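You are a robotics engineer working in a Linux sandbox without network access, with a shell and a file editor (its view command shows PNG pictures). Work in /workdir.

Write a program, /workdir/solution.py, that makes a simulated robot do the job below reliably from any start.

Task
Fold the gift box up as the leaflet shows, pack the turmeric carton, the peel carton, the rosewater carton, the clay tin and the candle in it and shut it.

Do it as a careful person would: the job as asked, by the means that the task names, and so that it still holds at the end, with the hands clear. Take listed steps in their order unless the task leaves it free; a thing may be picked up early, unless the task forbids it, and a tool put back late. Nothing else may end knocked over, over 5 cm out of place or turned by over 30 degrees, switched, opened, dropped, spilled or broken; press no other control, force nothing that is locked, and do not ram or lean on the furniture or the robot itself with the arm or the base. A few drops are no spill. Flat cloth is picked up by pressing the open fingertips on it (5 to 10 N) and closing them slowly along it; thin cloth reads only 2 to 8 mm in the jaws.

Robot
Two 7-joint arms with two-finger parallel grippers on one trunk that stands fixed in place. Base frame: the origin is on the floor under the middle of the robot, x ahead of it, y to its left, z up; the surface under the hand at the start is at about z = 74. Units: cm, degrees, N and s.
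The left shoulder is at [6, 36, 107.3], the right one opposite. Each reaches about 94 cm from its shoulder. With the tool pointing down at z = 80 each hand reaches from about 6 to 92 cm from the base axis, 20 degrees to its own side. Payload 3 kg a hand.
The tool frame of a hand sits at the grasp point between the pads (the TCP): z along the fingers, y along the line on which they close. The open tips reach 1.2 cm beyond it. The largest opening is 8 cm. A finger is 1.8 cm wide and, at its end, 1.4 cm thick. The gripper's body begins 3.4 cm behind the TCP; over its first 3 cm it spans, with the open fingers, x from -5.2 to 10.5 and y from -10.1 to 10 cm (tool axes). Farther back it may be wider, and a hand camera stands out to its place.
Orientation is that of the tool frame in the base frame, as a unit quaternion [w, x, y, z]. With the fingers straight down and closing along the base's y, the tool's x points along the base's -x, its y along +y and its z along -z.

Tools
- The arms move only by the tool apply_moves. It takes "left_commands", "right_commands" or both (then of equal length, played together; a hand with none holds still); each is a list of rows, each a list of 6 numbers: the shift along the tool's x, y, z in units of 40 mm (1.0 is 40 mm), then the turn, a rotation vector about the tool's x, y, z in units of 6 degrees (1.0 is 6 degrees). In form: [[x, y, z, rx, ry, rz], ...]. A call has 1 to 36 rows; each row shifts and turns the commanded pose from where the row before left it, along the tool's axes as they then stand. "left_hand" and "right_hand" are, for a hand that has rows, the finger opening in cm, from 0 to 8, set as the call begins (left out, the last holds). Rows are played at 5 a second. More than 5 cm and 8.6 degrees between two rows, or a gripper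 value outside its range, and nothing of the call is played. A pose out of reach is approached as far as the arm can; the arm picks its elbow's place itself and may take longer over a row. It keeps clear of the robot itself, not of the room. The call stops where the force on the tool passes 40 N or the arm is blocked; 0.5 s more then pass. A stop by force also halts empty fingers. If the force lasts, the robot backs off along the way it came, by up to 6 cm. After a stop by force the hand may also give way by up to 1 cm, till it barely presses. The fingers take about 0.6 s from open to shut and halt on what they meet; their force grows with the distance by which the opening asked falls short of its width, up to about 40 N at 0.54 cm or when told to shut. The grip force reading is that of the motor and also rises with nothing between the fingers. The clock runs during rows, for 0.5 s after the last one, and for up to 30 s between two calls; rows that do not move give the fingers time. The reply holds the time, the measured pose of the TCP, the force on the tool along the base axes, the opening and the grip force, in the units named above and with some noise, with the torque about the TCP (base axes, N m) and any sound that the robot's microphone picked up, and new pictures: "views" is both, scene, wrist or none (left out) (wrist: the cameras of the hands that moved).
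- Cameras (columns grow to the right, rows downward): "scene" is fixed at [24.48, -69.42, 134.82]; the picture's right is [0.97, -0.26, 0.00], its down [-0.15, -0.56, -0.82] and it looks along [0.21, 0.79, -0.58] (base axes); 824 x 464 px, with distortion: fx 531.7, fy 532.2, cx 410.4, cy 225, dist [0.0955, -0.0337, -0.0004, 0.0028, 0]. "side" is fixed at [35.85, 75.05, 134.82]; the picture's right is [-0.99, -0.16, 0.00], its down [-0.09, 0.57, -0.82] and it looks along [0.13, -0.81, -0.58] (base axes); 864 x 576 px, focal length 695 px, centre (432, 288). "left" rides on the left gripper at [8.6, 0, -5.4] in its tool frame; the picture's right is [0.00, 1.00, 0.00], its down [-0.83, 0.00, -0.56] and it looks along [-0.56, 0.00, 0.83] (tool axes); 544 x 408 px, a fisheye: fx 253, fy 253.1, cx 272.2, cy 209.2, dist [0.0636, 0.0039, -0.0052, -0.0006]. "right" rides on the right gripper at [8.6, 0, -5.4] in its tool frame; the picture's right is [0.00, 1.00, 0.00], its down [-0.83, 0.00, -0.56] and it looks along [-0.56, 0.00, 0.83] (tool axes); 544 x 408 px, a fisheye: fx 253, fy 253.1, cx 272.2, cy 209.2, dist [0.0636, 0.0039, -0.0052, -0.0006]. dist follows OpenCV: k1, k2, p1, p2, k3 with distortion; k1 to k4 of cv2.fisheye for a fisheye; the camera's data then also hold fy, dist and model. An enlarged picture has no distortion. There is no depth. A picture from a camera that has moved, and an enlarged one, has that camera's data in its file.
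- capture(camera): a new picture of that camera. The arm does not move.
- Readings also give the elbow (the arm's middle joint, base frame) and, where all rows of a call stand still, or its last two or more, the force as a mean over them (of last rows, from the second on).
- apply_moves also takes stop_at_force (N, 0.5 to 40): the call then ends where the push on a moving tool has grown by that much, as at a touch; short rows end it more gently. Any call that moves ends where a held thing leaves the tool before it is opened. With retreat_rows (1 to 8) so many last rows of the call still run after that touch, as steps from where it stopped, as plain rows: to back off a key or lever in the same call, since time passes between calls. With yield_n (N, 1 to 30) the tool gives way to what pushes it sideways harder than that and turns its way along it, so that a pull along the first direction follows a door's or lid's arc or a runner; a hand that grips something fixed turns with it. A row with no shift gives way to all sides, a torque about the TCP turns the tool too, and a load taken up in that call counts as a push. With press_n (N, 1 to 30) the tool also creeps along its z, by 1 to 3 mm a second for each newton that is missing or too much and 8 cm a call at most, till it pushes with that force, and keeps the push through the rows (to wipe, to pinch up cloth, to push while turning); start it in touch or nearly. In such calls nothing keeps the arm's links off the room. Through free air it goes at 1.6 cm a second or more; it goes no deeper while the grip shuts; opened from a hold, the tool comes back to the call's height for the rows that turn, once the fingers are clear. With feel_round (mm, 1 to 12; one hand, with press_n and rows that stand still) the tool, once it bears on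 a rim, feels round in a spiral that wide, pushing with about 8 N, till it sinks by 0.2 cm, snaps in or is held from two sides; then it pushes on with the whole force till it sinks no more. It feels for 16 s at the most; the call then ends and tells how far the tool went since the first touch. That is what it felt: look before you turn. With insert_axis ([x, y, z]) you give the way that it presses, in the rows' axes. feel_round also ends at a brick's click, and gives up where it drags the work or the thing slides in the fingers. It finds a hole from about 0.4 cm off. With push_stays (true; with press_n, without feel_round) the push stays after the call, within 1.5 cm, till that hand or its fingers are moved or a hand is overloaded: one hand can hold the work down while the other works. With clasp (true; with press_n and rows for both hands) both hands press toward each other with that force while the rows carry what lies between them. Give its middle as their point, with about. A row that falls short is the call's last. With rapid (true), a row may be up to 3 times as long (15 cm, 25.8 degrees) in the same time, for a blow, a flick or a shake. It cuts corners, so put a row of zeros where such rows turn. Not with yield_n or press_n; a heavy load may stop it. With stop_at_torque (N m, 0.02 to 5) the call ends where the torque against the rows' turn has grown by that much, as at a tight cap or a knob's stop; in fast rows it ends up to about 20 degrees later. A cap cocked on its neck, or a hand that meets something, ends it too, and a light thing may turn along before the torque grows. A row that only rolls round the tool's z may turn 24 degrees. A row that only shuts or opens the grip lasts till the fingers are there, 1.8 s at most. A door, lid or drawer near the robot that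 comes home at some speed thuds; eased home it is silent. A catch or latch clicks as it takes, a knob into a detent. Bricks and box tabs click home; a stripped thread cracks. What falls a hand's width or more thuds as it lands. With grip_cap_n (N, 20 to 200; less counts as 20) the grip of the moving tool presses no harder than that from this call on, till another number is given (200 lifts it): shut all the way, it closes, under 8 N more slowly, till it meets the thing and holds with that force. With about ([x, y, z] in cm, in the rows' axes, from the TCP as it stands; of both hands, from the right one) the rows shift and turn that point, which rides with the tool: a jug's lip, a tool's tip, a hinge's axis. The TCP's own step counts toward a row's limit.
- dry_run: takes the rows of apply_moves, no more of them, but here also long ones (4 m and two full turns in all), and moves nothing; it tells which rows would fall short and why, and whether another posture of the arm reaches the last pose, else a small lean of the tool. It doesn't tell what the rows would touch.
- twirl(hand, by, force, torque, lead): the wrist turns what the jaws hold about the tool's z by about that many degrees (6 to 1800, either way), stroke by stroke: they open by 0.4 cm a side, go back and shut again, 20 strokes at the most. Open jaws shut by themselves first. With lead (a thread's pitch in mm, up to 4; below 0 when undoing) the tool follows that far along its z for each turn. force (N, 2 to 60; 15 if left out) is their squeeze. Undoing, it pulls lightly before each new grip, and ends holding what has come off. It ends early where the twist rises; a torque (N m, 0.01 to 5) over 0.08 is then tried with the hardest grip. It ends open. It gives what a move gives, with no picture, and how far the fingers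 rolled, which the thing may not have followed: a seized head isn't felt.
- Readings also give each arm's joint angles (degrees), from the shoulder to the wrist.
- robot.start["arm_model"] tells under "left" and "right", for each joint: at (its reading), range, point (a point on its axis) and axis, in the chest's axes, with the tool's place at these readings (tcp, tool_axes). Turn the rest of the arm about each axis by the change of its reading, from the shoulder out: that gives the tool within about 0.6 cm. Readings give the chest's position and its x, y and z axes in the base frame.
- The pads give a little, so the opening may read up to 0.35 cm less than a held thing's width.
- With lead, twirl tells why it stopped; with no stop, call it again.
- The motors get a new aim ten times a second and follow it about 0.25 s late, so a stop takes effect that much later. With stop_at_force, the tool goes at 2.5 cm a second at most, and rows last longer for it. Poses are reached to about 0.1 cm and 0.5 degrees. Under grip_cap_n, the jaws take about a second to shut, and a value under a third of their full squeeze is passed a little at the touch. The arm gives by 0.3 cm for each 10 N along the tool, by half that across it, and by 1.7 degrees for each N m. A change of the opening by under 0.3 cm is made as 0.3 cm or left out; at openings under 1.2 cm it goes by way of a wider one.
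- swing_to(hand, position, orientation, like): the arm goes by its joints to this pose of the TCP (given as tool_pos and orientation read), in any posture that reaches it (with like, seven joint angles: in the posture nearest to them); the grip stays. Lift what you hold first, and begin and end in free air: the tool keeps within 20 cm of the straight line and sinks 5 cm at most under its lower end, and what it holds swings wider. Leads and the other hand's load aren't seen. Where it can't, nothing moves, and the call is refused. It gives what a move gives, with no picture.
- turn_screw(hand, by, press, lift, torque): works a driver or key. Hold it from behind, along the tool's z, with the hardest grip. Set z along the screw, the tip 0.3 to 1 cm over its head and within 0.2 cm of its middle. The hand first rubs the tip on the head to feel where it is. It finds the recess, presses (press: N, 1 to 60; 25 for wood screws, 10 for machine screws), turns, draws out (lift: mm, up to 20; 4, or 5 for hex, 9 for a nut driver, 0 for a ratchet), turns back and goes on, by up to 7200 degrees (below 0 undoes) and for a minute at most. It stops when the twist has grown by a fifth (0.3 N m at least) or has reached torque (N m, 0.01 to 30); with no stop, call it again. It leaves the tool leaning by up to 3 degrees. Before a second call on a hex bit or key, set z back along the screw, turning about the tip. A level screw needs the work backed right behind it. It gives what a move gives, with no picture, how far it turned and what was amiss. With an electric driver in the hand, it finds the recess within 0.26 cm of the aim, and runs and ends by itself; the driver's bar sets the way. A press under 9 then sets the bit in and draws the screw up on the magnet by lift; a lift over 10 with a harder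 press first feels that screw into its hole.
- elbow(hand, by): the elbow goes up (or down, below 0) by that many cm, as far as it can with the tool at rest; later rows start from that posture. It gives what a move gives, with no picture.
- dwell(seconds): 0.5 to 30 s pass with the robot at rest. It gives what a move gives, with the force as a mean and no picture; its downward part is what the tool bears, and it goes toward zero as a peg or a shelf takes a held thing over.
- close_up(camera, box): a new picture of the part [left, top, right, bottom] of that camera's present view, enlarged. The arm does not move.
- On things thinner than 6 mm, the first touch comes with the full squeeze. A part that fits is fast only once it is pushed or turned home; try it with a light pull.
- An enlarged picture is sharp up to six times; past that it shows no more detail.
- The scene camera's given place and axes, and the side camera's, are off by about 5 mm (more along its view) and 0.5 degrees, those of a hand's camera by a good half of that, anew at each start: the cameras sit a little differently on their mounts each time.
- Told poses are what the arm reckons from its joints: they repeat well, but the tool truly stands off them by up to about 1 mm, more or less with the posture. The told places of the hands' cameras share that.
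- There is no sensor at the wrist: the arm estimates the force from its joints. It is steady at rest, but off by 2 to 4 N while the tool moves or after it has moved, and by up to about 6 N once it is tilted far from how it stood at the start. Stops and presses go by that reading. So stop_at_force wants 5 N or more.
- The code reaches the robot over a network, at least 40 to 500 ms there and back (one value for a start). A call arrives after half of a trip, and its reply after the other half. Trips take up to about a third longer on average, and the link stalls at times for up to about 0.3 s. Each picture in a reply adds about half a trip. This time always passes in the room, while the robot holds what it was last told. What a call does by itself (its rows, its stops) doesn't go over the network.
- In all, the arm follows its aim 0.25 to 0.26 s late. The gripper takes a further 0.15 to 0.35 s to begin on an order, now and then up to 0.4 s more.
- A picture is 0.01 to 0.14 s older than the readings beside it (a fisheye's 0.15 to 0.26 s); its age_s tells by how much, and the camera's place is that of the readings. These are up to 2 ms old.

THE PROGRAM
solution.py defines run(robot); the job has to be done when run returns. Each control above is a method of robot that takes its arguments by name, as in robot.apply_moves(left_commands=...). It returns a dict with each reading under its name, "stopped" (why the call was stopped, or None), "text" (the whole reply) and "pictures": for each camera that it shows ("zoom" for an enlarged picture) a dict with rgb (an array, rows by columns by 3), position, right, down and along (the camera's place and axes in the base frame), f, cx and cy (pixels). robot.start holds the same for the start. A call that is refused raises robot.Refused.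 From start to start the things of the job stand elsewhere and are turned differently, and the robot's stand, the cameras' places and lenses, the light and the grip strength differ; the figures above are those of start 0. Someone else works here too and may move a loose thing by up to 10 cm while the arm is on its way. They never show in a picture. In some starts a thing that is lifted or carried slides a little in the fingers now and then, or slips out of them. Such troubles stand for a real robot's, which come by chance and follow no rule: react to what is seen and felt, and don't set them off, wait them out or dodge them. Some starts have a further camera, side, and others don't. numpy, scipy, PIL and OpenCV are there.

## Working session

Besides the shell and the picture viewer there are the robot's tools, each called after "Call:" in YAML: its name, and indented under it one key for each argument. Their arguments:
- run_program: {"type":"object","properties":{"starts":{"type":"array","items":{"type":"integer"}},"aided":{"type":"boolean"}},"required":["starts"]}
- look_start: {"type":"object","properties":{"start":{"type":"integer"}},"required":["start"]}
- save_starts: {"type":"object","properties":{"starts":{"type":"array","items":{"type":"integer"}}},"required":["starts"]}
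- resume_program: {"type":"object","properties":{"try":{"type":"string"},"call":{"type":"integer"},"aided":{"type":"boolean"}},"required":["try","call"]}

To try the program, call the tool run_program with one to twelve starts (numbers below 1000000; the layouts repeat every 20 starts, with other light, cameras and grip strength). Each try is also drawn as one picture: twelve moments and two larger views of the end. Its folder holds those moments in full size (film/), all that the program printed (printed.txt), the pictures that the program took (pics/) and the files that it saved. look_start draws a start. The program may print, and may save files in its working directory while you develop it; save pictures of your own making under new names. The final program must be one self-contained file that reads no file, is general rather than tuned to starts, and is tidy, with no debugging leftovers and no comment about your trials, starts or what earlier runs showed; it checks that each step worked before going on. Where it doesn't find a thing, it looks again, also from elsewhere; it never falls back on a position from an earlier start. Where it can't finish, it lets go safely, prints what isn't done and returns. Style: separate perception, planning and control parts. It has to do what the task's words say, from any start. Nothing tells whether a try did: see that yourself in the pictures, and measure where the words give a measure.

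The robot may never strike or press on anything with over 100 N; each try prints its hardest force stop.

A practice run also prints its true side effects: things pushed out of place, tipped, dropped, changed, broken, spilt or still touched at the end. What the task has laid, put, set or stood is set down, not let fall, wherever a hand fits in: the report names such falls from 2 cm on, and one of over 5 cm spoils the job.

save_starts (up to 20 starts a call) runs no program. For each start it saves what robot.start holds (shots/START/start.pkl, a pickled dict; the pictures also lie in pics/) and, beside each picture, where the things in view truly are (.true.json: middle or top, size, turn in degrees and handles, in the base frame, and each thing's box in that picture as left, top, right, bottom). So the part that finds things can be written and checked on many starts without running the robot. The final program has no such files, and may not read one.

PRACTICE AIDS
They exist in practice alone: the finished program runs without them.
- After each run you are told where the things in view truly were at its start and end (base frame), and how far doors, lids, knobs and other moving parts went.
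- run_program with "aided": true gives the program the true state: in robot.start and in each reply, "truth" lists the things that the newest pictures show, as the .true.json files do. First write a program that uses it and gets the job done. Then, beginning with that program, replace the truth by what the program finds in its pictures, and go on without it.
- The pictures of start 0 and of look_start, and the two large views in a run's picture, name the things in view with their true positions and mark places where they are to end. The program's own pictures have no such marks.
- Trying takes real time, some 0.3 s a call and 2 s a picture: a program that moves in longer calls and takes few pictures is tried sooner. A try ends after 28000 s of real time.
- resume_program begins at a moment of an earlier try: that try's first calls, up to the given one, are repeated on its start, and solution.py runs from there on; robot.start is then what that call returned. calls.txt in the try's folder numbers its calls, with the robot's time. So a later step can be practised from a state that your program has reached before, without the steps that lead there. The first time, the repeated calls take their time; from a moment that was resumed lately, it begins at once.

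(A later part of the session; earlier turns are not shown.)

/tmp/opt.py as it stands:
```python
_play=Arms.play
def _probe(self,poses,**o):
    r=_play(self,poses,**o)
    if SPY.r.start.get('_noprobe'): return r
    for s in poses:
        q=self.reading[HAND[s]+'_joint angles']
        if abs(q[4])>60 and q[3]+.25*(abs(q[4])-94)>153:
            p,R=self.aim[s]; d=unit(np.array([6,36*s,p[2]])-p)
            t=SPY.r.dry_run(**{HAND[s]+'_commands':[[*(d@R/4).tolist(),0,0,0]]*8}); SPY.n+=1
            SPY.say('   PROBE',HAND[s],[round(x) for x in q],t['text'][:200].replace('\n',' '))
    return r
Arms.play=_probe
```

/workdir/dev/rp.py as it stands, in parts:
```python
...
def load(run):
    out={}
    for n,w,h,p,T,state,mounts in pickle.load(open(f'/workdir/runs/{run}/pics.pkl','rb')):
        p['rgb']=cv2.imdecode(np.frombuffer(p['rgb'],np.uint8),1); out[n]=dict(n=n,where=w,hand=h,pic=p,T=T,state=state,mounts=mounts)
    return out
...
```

Call:
run_program:
  starts: [18,15,12]
  aided: true

```text
start 18: the program ran to its end; ended at 975 s after 443 calls; force stops 0; side effects: none; picture: runs/061_start18/film.png
truly, at the start (base frame, cm): gift box middle [47.5, 2.9, 74.1], turned -124.0 degrees; turmeric carton middle [45.3, 32.9, 74.9], turned -78.0 degrees; gift box inside top [47.6, 2.8, 74.3], turned -124.0 degrees; peel carton middle [63.1, 17.7, 74.9], turned -126.0 degrees; rosewater carton middle [31.4, 27.5, 74.9], turned 1.0 degrees; clay tin middle [53.8, -29.4, 74.8], turned -17.0 degrees; candle middle [31.2, -29.0, 74.8], turned -106.0 degrees; gift box right lid wing middle [58.2, -15.9, 74.1], turned to 0.0 degrees (shut 90.0, open 0.0); gift box right back ear middle [49.6, -11.3, 74.1], turned to 0.0 degrees (shut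 90.0, open 0.0); gift box lid middle [63.3, -7.9, 74.1], turned to 0.0 degrees (shut 90.0, open 0.0); gift box lid flap middle [70.6, -12.9, 74.1], turned to 0.0 degrees (shut 90.0, open 0.0); gift box back wall middle [55.6, -2.7, 74.1], turned to -0.0 degrees (shut 90.0, open 0.0); gift box right side middle [41.5, -5.8, 74.1], turned to -0.0 degrees (shut 90.0, open 0.0); gift box left lid wing middle [68.9, -0.2, 74.1], turned to 0.0 degrees (shut 90.0, open 0.0); gift box left back ear middle [61.5, 6.1, 74.1], turned to 0.0 degrees (shut 90.0, open 0.0); gift box left front ear middle [45.2, 17.2, 74.1], turned to -0.0 degrees (shut 90.0, open 0.0)
truly, at the end (base frame, cm): gift box middle [45.0, 2.0, 74.1], turned -108.0 degrees; turmeric carton middle [43.5, 5.7, 75.2], turned -18.0 degrees; gift box inside top [45.2, 2.0, 74.3], turned -108.0 degrees; peel carton middle [49.3, 3.9, 75.2], turned -18.0 degrees; rosewater carton middle [44.8, -0.9, 75.2], turned -108.0 degrees; clay tin middle [41.0, 0.3, 75.1], turned -85.0 degrees; gift box left lid wing middle [47.7, 9.2, 77.4], turned to 92.2 degrees (shut 90.0, open 0.0); gift box left side middle [47.6, 9.8, 76.6], turned to 88.9 degrees (shut 90.0, open 0.0); gift box left front ear middle [39.9, 9.2, 76.6], turned to 89.6 degrees (shut 90.0, open 0.0); gift box right lid wing middle [43.1, -5.3, 77.4], turned to 92.3 degrees (shut 90.0, open 0.0); gift box right back ear middle [50.1, -5.4, 76.6], turned to 89.4 degrees (shut 90.0, open 0.0); gift box right side middle [42.5, -5.8, 76.6], turned to 89.0 degrees (shut 90.0, open 0.0); gift box wall top middle [38.3, 4.2, 79.0], turned to 84.8 degrees (shut 90.0, open 0.0); gift box lid middle [45.7, 1.8, 79.2], turned to 90.5 degrees (shut 90.0,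 open 0.0); gift box left back ear middle [53.5, 5.1, 76.6], turned to 89.4 degrees (shut 90.0, open 0.0); gift box lid flap middle [39.1, 4.0, 77.5], turned to 88.7 degrees (shut 90.0, open 0.0)
truly, parts that move: gift box right lid wing turns from 90 (shut) to 0 (open) degrees: 0 at the start, 0 to 158.9 on the way, 92.3 at the end; gift box right back ear turns from 90 (shut) to 0 (open) degrees: 0 at the start, -39.4 to 147.7 on the way, 89.4 at the end; gift box lid turns from 90 (shut) to 0 (open) degrees: 0 at the start, -0.2 to 90.5 on the way, 90.5 at the end; gift box lid flap turns from 90 (shut) to 0 (open) degrees: 0 at the start, 0 to 104.2 on the way, 88.7 at the end; gift box back wall turns from 90 (shut) to 0 (open) degrees: -0 at the start, -0.7 to 39.6 on the way, 39 at the end; gift box right side turns from 90 (shut) to 0 (open) degrees: -0 at the start, -0 to 149.4 on the way, 89 at the end; gift box left lid wing turns from 90 (shut) to 0 (open) degrees: 0 at the start, 0 to 158.2 on the way, 92.2 at the end; gift box left back ear turns from 90 (shut) to 0 (open) degrees: 0 at the start, -35.8 to 148.6 on the way, 89.4 at the end
The box is folded, packed and shut.
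calls 443 time 974.8

start 15: the program ran to its end; ended at 1079 s after 485 calls; force stops 0; side effects: none; picture: runs/061_start15/film.png
truly, at the start (base frame, cm): gift box middle [54.1, 1.0, 74.1], turned 79.0 degrees; turmeric carton middle [29.7, 27.7, 74.9], turned 86.0 degrees; gift box inside top [53.9, 1.0, 74.3], turned 79.0 degrees; peel carton middle [59.2, 26.0, 74.9], turned 116.0 degrees; rosewater carton middle [40.0, 21.5, 74.9], turned 74.0 degrees; clay tin middle [30.7, -30.5, 74.8], turned -60.0 degrees; candle middle [58.5, -23.5, 74.8], turned -62.0 degrees; gift box right side middle [56.2, 11.4, 74.1], turned to -0.0 degrees (shut 90.0, open 0.0); gift box right back ear middle [46.6, 13.3, 74.1], turned to 0.0 degrees (shut 90.0, open 0.0); gift box left front ear middle [61.8, -11.3, 74.1], turned to -0.0 degrees (shut 90.0, open 0.0); gift box left side middle [52.0, -9.4, 74.1], turned to -0.0 degrees (shut 90.0, open 0.0); gift box right front ear middle [66.0, 9.4, 74.1], turned to -0.0 degrees (shut 90.0, open 0.0); gift box right lid wing middle [36.9, 14.1, 74.1], turned to 0.0 degrees (shut 90.0, open 0.0); gift box left back ear middle [42.5, -7.4, 74.1], turned to 0.0 degrees (shut 90.0, open 0.0); gift box back wall middle [44.5, 2.9, 74.1], turned to -0.0 degrees (shut 90.0, open 0.0); gift box front wall middle [63.7, -0.9, 74.1], turned to -0.0 degrees (shut 90.0, open 0.0)
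truly, at the end (base frame, cm): gift box middle [45.2, 2.0, 74.1], turned -108.0 degrees; turmeric carton middle [43.5, 5.7, 75.2], turned 162.0 degrees; gift box inside top [45.3, 1.9, 74.3], turned -108.0 degrees; peel carton middle [49.2, 3.8, 75.2], turned 162.0 degrees; rosewater carton middle [44.9, -1.1, 75.2], turned 72.0 degrees; clay tin middle [41.2, 0.2, 75.1], turned -126.0 degrees; candle middle [48.6, -2.1, 75.1], turned -130.0 degrees; gift box left lid wing middle [47.8, 9.1, 77.5], turned to 92.4 degrees (shut 90.0, open 0.0); gift box left side middle [47.7, 9.8, 76.6], turned to 89.4 degrees (shut 90.0, open 0.0); gift box left front ear middle [40.0, 9.2, 76.6], turned to 89.6 degrees (shut 90.0, open 0.0); gift box right lid wing middle [43.2, -5.4, 77.5], turned to 91.7 degrees (shut 90.0, open 0.0); gift box right back ear middle [50.2, -5.4, 76.6], turned to 89.4 degrees (shut 90.0, open 0.0); gift box right side middle [42.6, -5.8, 76.6], turned to 88.9 degrees (shut 90.0, open 0.0); gift box wall top middle [38.4, 4.2, 79.0], turned to 82.1 degrees (shut 90.0, open 0.0); gift box lid middle [45.9, 1.7, 79.3], turned to 90.1 degrees (shut 90.0, open 0.0); gift box left back ear middle [53.6, 5.0, 76.6], turned to 89.4 degrees (shut 90.0, open 0.0)
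truly, parts that move: gift box right side turns from 90 (shut) to 0 (open) degrees: -0 at the start, -0 to 147.7 on the way, 88.9 at the end; gift box right back ear turns from 90 (shut) to 0 (open) degrees: 0 at the start, -32 to 146.9 on the way, 89.4 at the end; gift box left front ear turns from 90 (shut) to 0 (open) degrees: -0 at the start, -33.6 to 147.3 on the way, 89.6 at the end; gift box left side turns from 90 (shut) to 0 (open) degrees: -0 at the start, -0 to 148 on the way, 89.4 at the end; gift box right front ear turns from 90 (shut) to 0 (open) degrees: -0 at the start, -32 to 147.8 on the way, 89.6 at the end; gift box right lid wing turns from 90 (shut) to 0 (open) degrees: 0 at the start, 0 to 158.7 on the way, 91.7 at the end; gift box left back ear turns from 90 (shut) to 0 (open) degrees: 0 at the start, -33.5 to 146.8 on the way, 89.4 at the end; gift box back wall turns from 90 (shut) to 0 (open) degrees: -0 at the start, -0.7 to 35.7 on the way, 34.7 at the end
The box is folded, packed and shut.
calls 485 time 1079.0

start 12: the program ran to its end; ended at 941 s after 417 calls; force stops 0; side effects: none; picture: runs/061_start12/film.png
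truly, at the start (base frame, cm): gift box middle [42.3, -9.1, 74.1], turned -90.0 degrees; turmeric carton middle [31.9, 24.2, 74.9], turned 34.0 degrees; gift box inside top [42.4, -9.1, 74.3], turned -90.0 degrees; peel carton middle [34.4, 9.8, 74.9], turned -48.0 degrees; rosewater carton middle [51.7, 16.7, 74.9], turned -21.0 degrees; clay tin middle [46.4, -30.3, 74.8], turned 81.0 degrees; candle middle [32.7, -38.6, 74.8], turned 27.0 degrees; gift box right back ear middle [52.0, -19.7, 74.1], turned to 0.0 degrees (shut 90.0, open 0.0); gift box right lid wing middle [61.7, -18.7, 74.1], turned to 0.0 degrees (shut 90.0, open 0.0); gift box right side middle [42.2, -19.7, 74.1], turned to -0.0 degrees (shut 90.0, open 0.0); gift box left back ear middle [52.1, 1.4, 74.1], turned to 0.0 degrees (shut 90.0, open 0.0); gift box left lid wing middle [61.7, 0.3, 74.1], turned to 0.0 degrees (shut 90.0, open 0.0); gift box back wall middle [52.1, -9.1, 74.1], turned to -0.0 degrees (shut 90.0, open 0.0); gift box lid middle [61.4, -9.2, 74.1], turned to 0.0 degrees (shut 90.0, open 0.0); gift box right front ear middle [32.2, -19.6, 74.1], turned to -0.0 degrees (shut 90.0, open 0.0); gift box left side middle [42.3, 1.5, 74.1], turned to -0.0 degrees (shut 90.0, open 0.0)
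truly, at the end (base frame, cm): gift box middle [44.9, 2.0, 74.1], turned -108.0 degrees; turmeric carton middle [43.4, 5.8, 75.2], turned -18.0 degrees; gift box inside top [45.1, 1.9, 74.3], turned -108.0 degrees; peel carton middle [49.2, 3.9, 75.2], turned -18.0 degrees; rosewater carton middle [44.4, -1.2, 75.2], turned -108.0 degrees; clay tin middle [40.8, 0.3, 75.1], turned 18.0 degrees; candle middle [48.1, -2.1, 75.1], turned -45.0 degrees; gift box left lid wing middle [47.6, 9.1, 77.4], turned to 92.0 degrees (shut 90.0, open 0.0); gift box left side middle [47.5, 9.7, 76.6], turned to 89.0 degrees (shut 90.0, open 0.0); gift box left front ear middle [39.8, 9.1, 76.6], turned to 89.6 degrees (shut 90.0, open 0.0); gift box right lid wing middle [43.0, -5.4, 77.4], turned to 93.3 degrees (shut 90.0, open 0.0); gift box right back ear middle [50.0, -5.5, 76.6], turned to 89.4 degrees (shut 90.0, open 0.0); gift box right side middle [42.4, -5.8, 76.6], turned to 89.0 degrees (shut 90.0, open 0.0); gift box wall top middle [38.2, 4.1, 79.0], turned to 86.0 degrees (shut 90.0, open 0.0); gift box lid middle [45.6, 1.7, 79.2], turned to 90.4 degrees (shut 90.0, open 0.0); gift box left back ear middle [53.4, 5.0, 76.6], turned to 89.4 degrees (shut 90.0, open 0.0)
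truly, parts that move: gift box right back ear turns from 90 (shut) to 0 (open) degrees: 0 at the start, -36.5 to 148.3 on the way, 89.4 at the end; gift box right lid wing turns from 90 (shut) to 0 (open) degrees: 0 at the start, 0 to 160.4 on the way, 93.3 at the end; gift box right side turns from 90 (shut) to 0 (open) degrees: -0 at the start, -0 to 148.7 on the way, 89 at the end; gift box left back ear turns from 90 (shut) to 0 (open) degrees: 0 at the start, -33.2 to 148.6 on the way, 89.4 at the end; gift box left lid wing turns from 90 (shut) to 0 (open) degrees: 0 at the start, 0 to 157.5 on the way, 92 at the end; gift box back wall turns from 90 (shut) to 0 (open) degrees: -0 at the start, -1.1 to 38.9 on the way, 38.1 at the end; gift box lid turns from 90 (shut) to 0 (open) degrees: 0 at the start, -0.2 to 90.4 on the way, 90.4 at the end; gift box right front ear turns from 90 (shut) to 0 (open) degrees: -0 at the start, -36.6 to 148.2 on the way, 89.6 at the end
The box is folded, packed and shut.
calls 417 time 941.3
```

```bash
cd /workdir; grep -h PROBE runs/061_start15/log.txt | sed 's/   PROBE//' | cut -c1-210 | sort | uniq | awk 'NR%2==1' | head -n 14; echo; grep -h PROBE runs/061_*/log.txt | grep -i "short" | cut -c1-230 | head; for r in 18 15 12; do grep -E "NOTICED|LETGO|FAILED|heard" runs/061_start$r/log.txt | cut -c1-160; done; ls runs/061_start15/film | tr '\n' ' '
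```

```text
 left [-45, 60, 70, 153, -93, 53, -98] every row is in reach
 right [-18, 50, 70, 152, -105, 64, 53] every row is in reach
 right [-19, 49, 74, 154, -101, 66, 54] every row is in reach
 right [-36, 65, 65, 150, -110, 41, 35] every row is in reach
 right [-37, 69, 66, 150, -116, 47, 36] every row is in reach
 right [-38, 70, 65, 149, -112, 44, 32] every row is in reach
 right [-43, 58, 70, 156, -94, 51, -81] every row is in reach
 right [-43, 66, 74, 153, -103, 45, 28] every row is in reach
 right [-46, 65, 74, 155, -102, 44, 27] every row is in reach
 right [-51, 68, 64, 154, -107, 48, 14] every row is in reach
 right [-55, 67, 63, 154, -106, 46, 10] every row is in reach
 right [-64, 69, 63, 155, -105, 48, 0] every row is in reach
 right [-72, 65, 77, 160, -92, 50, -5] right hand would fall short: row 2, 3, 4, 5, 6, 7, 8 (row 2: the arm would meet the robot's body; short by 1.0 cm and 0.0 degrees; another posture of the arm reaches the l

   PROBE right [-53, 55, 79, 160, -87, 52, -90] right hand would fall short: row 2, 3, 4, 5, 6, 7, 8 (row 2: the arm would meet the robot's body; short by 1.0 cm and 0.0 degrees; another posture of the arm reaches the last pose)
   PROBE right [-59, 14, 117, 160, -70, 36, 35] right hand would fall short: row 8 (row 8: the arm would meet the robot's body; short by 1.0 cm and 0.0 degrees; another posture of the arm reaches the last pose)
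   PROBE right [-73, 65, 78, 161, -92, 51, -5] right hand would fall short: row 2, 3, 4, 5, 6, 7, 8 (row 2: the arm would meet the robot's body; short by 1.0 cm and 0.0 degrees; another posture of the arm reaches the last pose)
   PROBE right [-72, 65, 77, 160, -92, 50, -5] right hand would fall short: row 2, 3, 4, 5, 6, 7, 8 (row 2: the arm would meet the robot's body; short by 1.0 cm and 0.0 degrees; another posture of the arm reaches the last pose)
[176 405s] _probe:1736<lock_front_wall R t(-6.83 -3.81 5.15) e(0.10 -0.03 0.45) F(-0 -4 16) o0.0 | iw=94 wt=85 heard: click, click
[246 556s] _probe:1736<lock_front_wall R t(-6.94 -3.78 5.13) e(0.05 -0.03 0.43) F(-3 -5 13) o0.0 | lfe=90 fw=90 wt=82 iw=97 heard: click, click
[195 469s] _probe:1736<lock_front_wall R t(-6.87 -3.73 5.16) e(0.05 -0.01 0.46) F(0 -3 17) o0.0 | fw=90 wt=85 iw=94 lfe=90 heard: click, click
00_0s.png 01_40s.png 02_78s.png 03_119s.png 04_176s.png 05_255s.png 06_363s.png 07_506s.png 08_700s.png 09_825s.png 10_970s.png 11_1079s.png 
```

View /workdir/runs/061_start15/film.png

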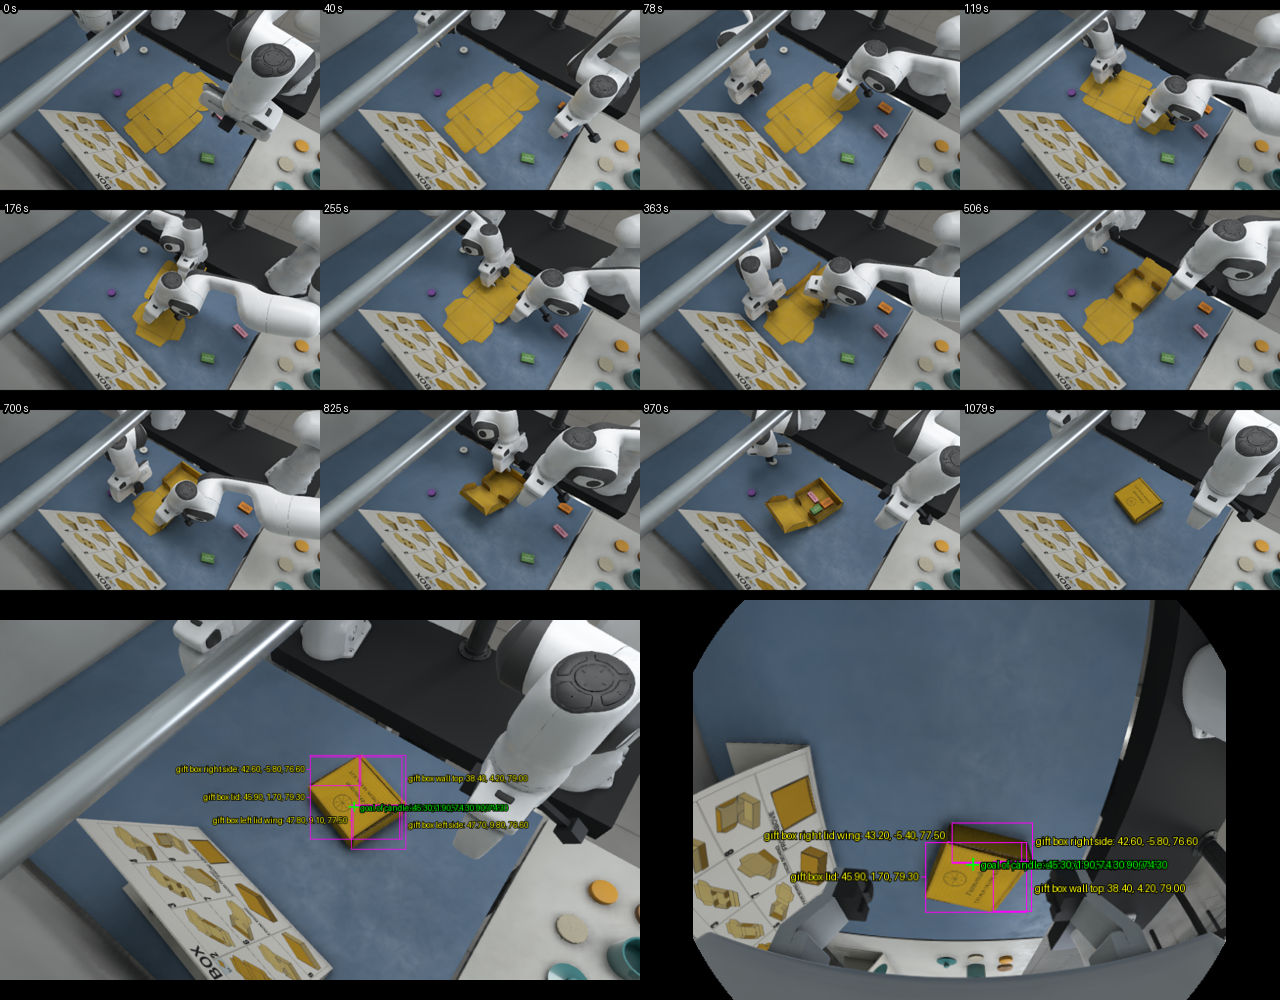

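```bash
cd /workdir && grep -h -B1 "PROBE.*short" runs/061_*/log.txt | grep -v "^--" | cut -c1-150; python3 - <<'E'
import pickle,glob,collections
best={}
for f in glob.glob('/workdir/runs/061_*/calls.pkl'):
  for n,name,w,k,r in pickle.load(open(f,'rb')):
    for h in('left','right'):
      q=r.get(h+'_joint angles')
      if q and k.get(h+'_commands') and q[3]>156: 
        key=(w.split('<')[-1],h[0]); best[key]=max(best.get(key,(0,)),(q[3],round(q[4]),round(q[1]),[round(x) for x in r[h+'_tool_pos']],f[14:25],n))
for k,v in sorted(best.items(),key=lambda e:-e[1][0]): print(k,v)
E
```

```text
[142 351s] _probe:1736<fold_ear R t(-11.47 -9.76 6.36) e(-0.06 -0.04 0.06) F(0 1 0) o5.0 |
   PROBE right [-53, 55, 79, 160, -87, 52, -90] right hand would fall short: row 2, 3, 4, 5, 6, 7, 8 (row 2: the arm would meet the robot's body; shor
[169 411s] _probe:1736<raise_front_wall R t(-13.88 -3.77 12.78) e(-0.03 -0.02 -0.00) F(0 2 0) o7.99 | rfe=86 fw=39 wt=1 iw=1 lfe=86
   PROBE right [-59, 14, 117, 160, -70, 36, 35] right hand would fall short: row 8 (row 8: the arm would meet the robot's body; short by 1.0 cm and 0.
[81 162s] _probe:1736<place_blank L t(27.12 9.19 7.26) e(0.01 0.01 0.06) F(2 -1 -1) o0.0 R t(-10.46 -0.14 7.33) e(-0.04 -0.07 0.13) F(-3 -1 1) o0.0 |
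   PROBE right [-73, 65, 78, 161, -92, 51, -5] right hand would fall short: row 2, 3, 4, 5, 6, 7, 8 (row 2: the arm would meet the robot's body; short
[83 163s] _probe:1736<place_blank R t(-10.36 -0.11 7.17) e(0.05 -0.06 -0.03) F(-3 -0 1) o0.0 |
   PROBE right [-72, 65, 77, 160, -92, 50, -5] right hand would fall short: row 2, 3, 4, 5, 6, 7, 8 (row 2: the arm would meet the robot's body; short
('pick', 'r') (164.7, 10, 8, [40, -42, 80], '061_start12', 382)
('set_down', 'l') (164.6, 2, -3, [41, 31, 85], '061_start15', 23)
('holding', 'r') (164.0, -4, 11, [40, -30, 78], '061_start15', 444)
('survey', 'l') (163.9, 13, -28, [36, 20, 96], '061_start18', 4)
('survey', 'r') (163.8, 12, -28, [36, -20, 96], '061_start18', 4)
('pick', 'l') (163.8, 17, 8, [39, 25, 80], '061_start18', 367)
('roll_front_wall', 'r') (163.6, -40, -14, [20, -4, 80], '061_start18', 159)
('holding', 'l') (162.8, 23, 12, [39, 25, 78], '061_start18', 372)
('place_blank', 'r') (160.6, -92, 65, [34, -16, 82], '061_start15', 81)
('raise_front_wall', 'r') (160.3, -70, 14, [26, -5, 88], '061_start12', 169)
('fold_ear', 'r') (160.0, -87, 55, [28, -11, 82], '061_start12', 142)
('look_at_box', 'r') (157.9, -29, 36, [40, -18, 97], '061_start12', 197)
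('put_in', 'r') (157.8, -3, 14, [38, -16, 79], '061_start18', 414)
('release', 'r') (156.4, -105, 73, [28, -4, 82], '061_start12', 283)
('clear_hand', 'r') (156.2, 11, -19, [44, -27, 97], '061_start15', 13)
('clear_hand', 'l') (156.2, 14, -19, [44, 27, 97], '061_start18', 380)
('fold_ear', 'l') (156.2, -86, 58, [30, 9, 81], '061_start18', 94)
```

```bash
cd /workdir && cp -r src src_061 && ls && wc -l src/*.py && cat build.sh dv.sh
```

```text
__pycache__
build.sh
dev
dv.sh
lg
log.sh
mk.sh
mont.py
pics
rect0.py
runs
shots
solution.py
src
src_056
src_058
src_061
start0
v
  151 src/a_head.py
  402 src/b_see.py
  390 src/c_plan.py
   98 src/d_arms.py
  581 src/e_job.py
 1622 total
#!/bin/bash
# ./build.sh [extra files...]  -> solution.py
cd /workdir; cat src/a_head.py src/b_see.py src/c_plan.py src/d_arms.py src/e_job.py "$@" > solution.py; python3 -m py_compile solution.py
#!/bin/bash
# ./dv.sh [TRY FIRST_STEP] [LAST_STEP] [extra.py] -> solution.py with harness
cd /workdir
python3 - "$@" <<'PY'
import sys,pickle,zlib,base64
a=sys.argv[1:]; out=''
ex=[x for x in a if x.endswith('.py')]; a=[x for x in a if x not in ex]
if len(a)>=2:
    c=pickle.load(open(f'runs/{a[0]}/ckpt.pkl','rb'))[int(a[1])]
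    out+=f"RESUME={base64.b64encode(zlib.compress(pickle.dumps((int(a[1]),c)))).decode()!r}\n"; print('resume',a[0],'call',c['n']); a=a[2:]
if a: out+=f'STOP_AFTER={a[0]}\n'
for x in ex: out+=open(x).read()
open('/tmp/opt.py','w').write(out)
PY
./build.sh dev/harness.py /tmp/opt.py
```

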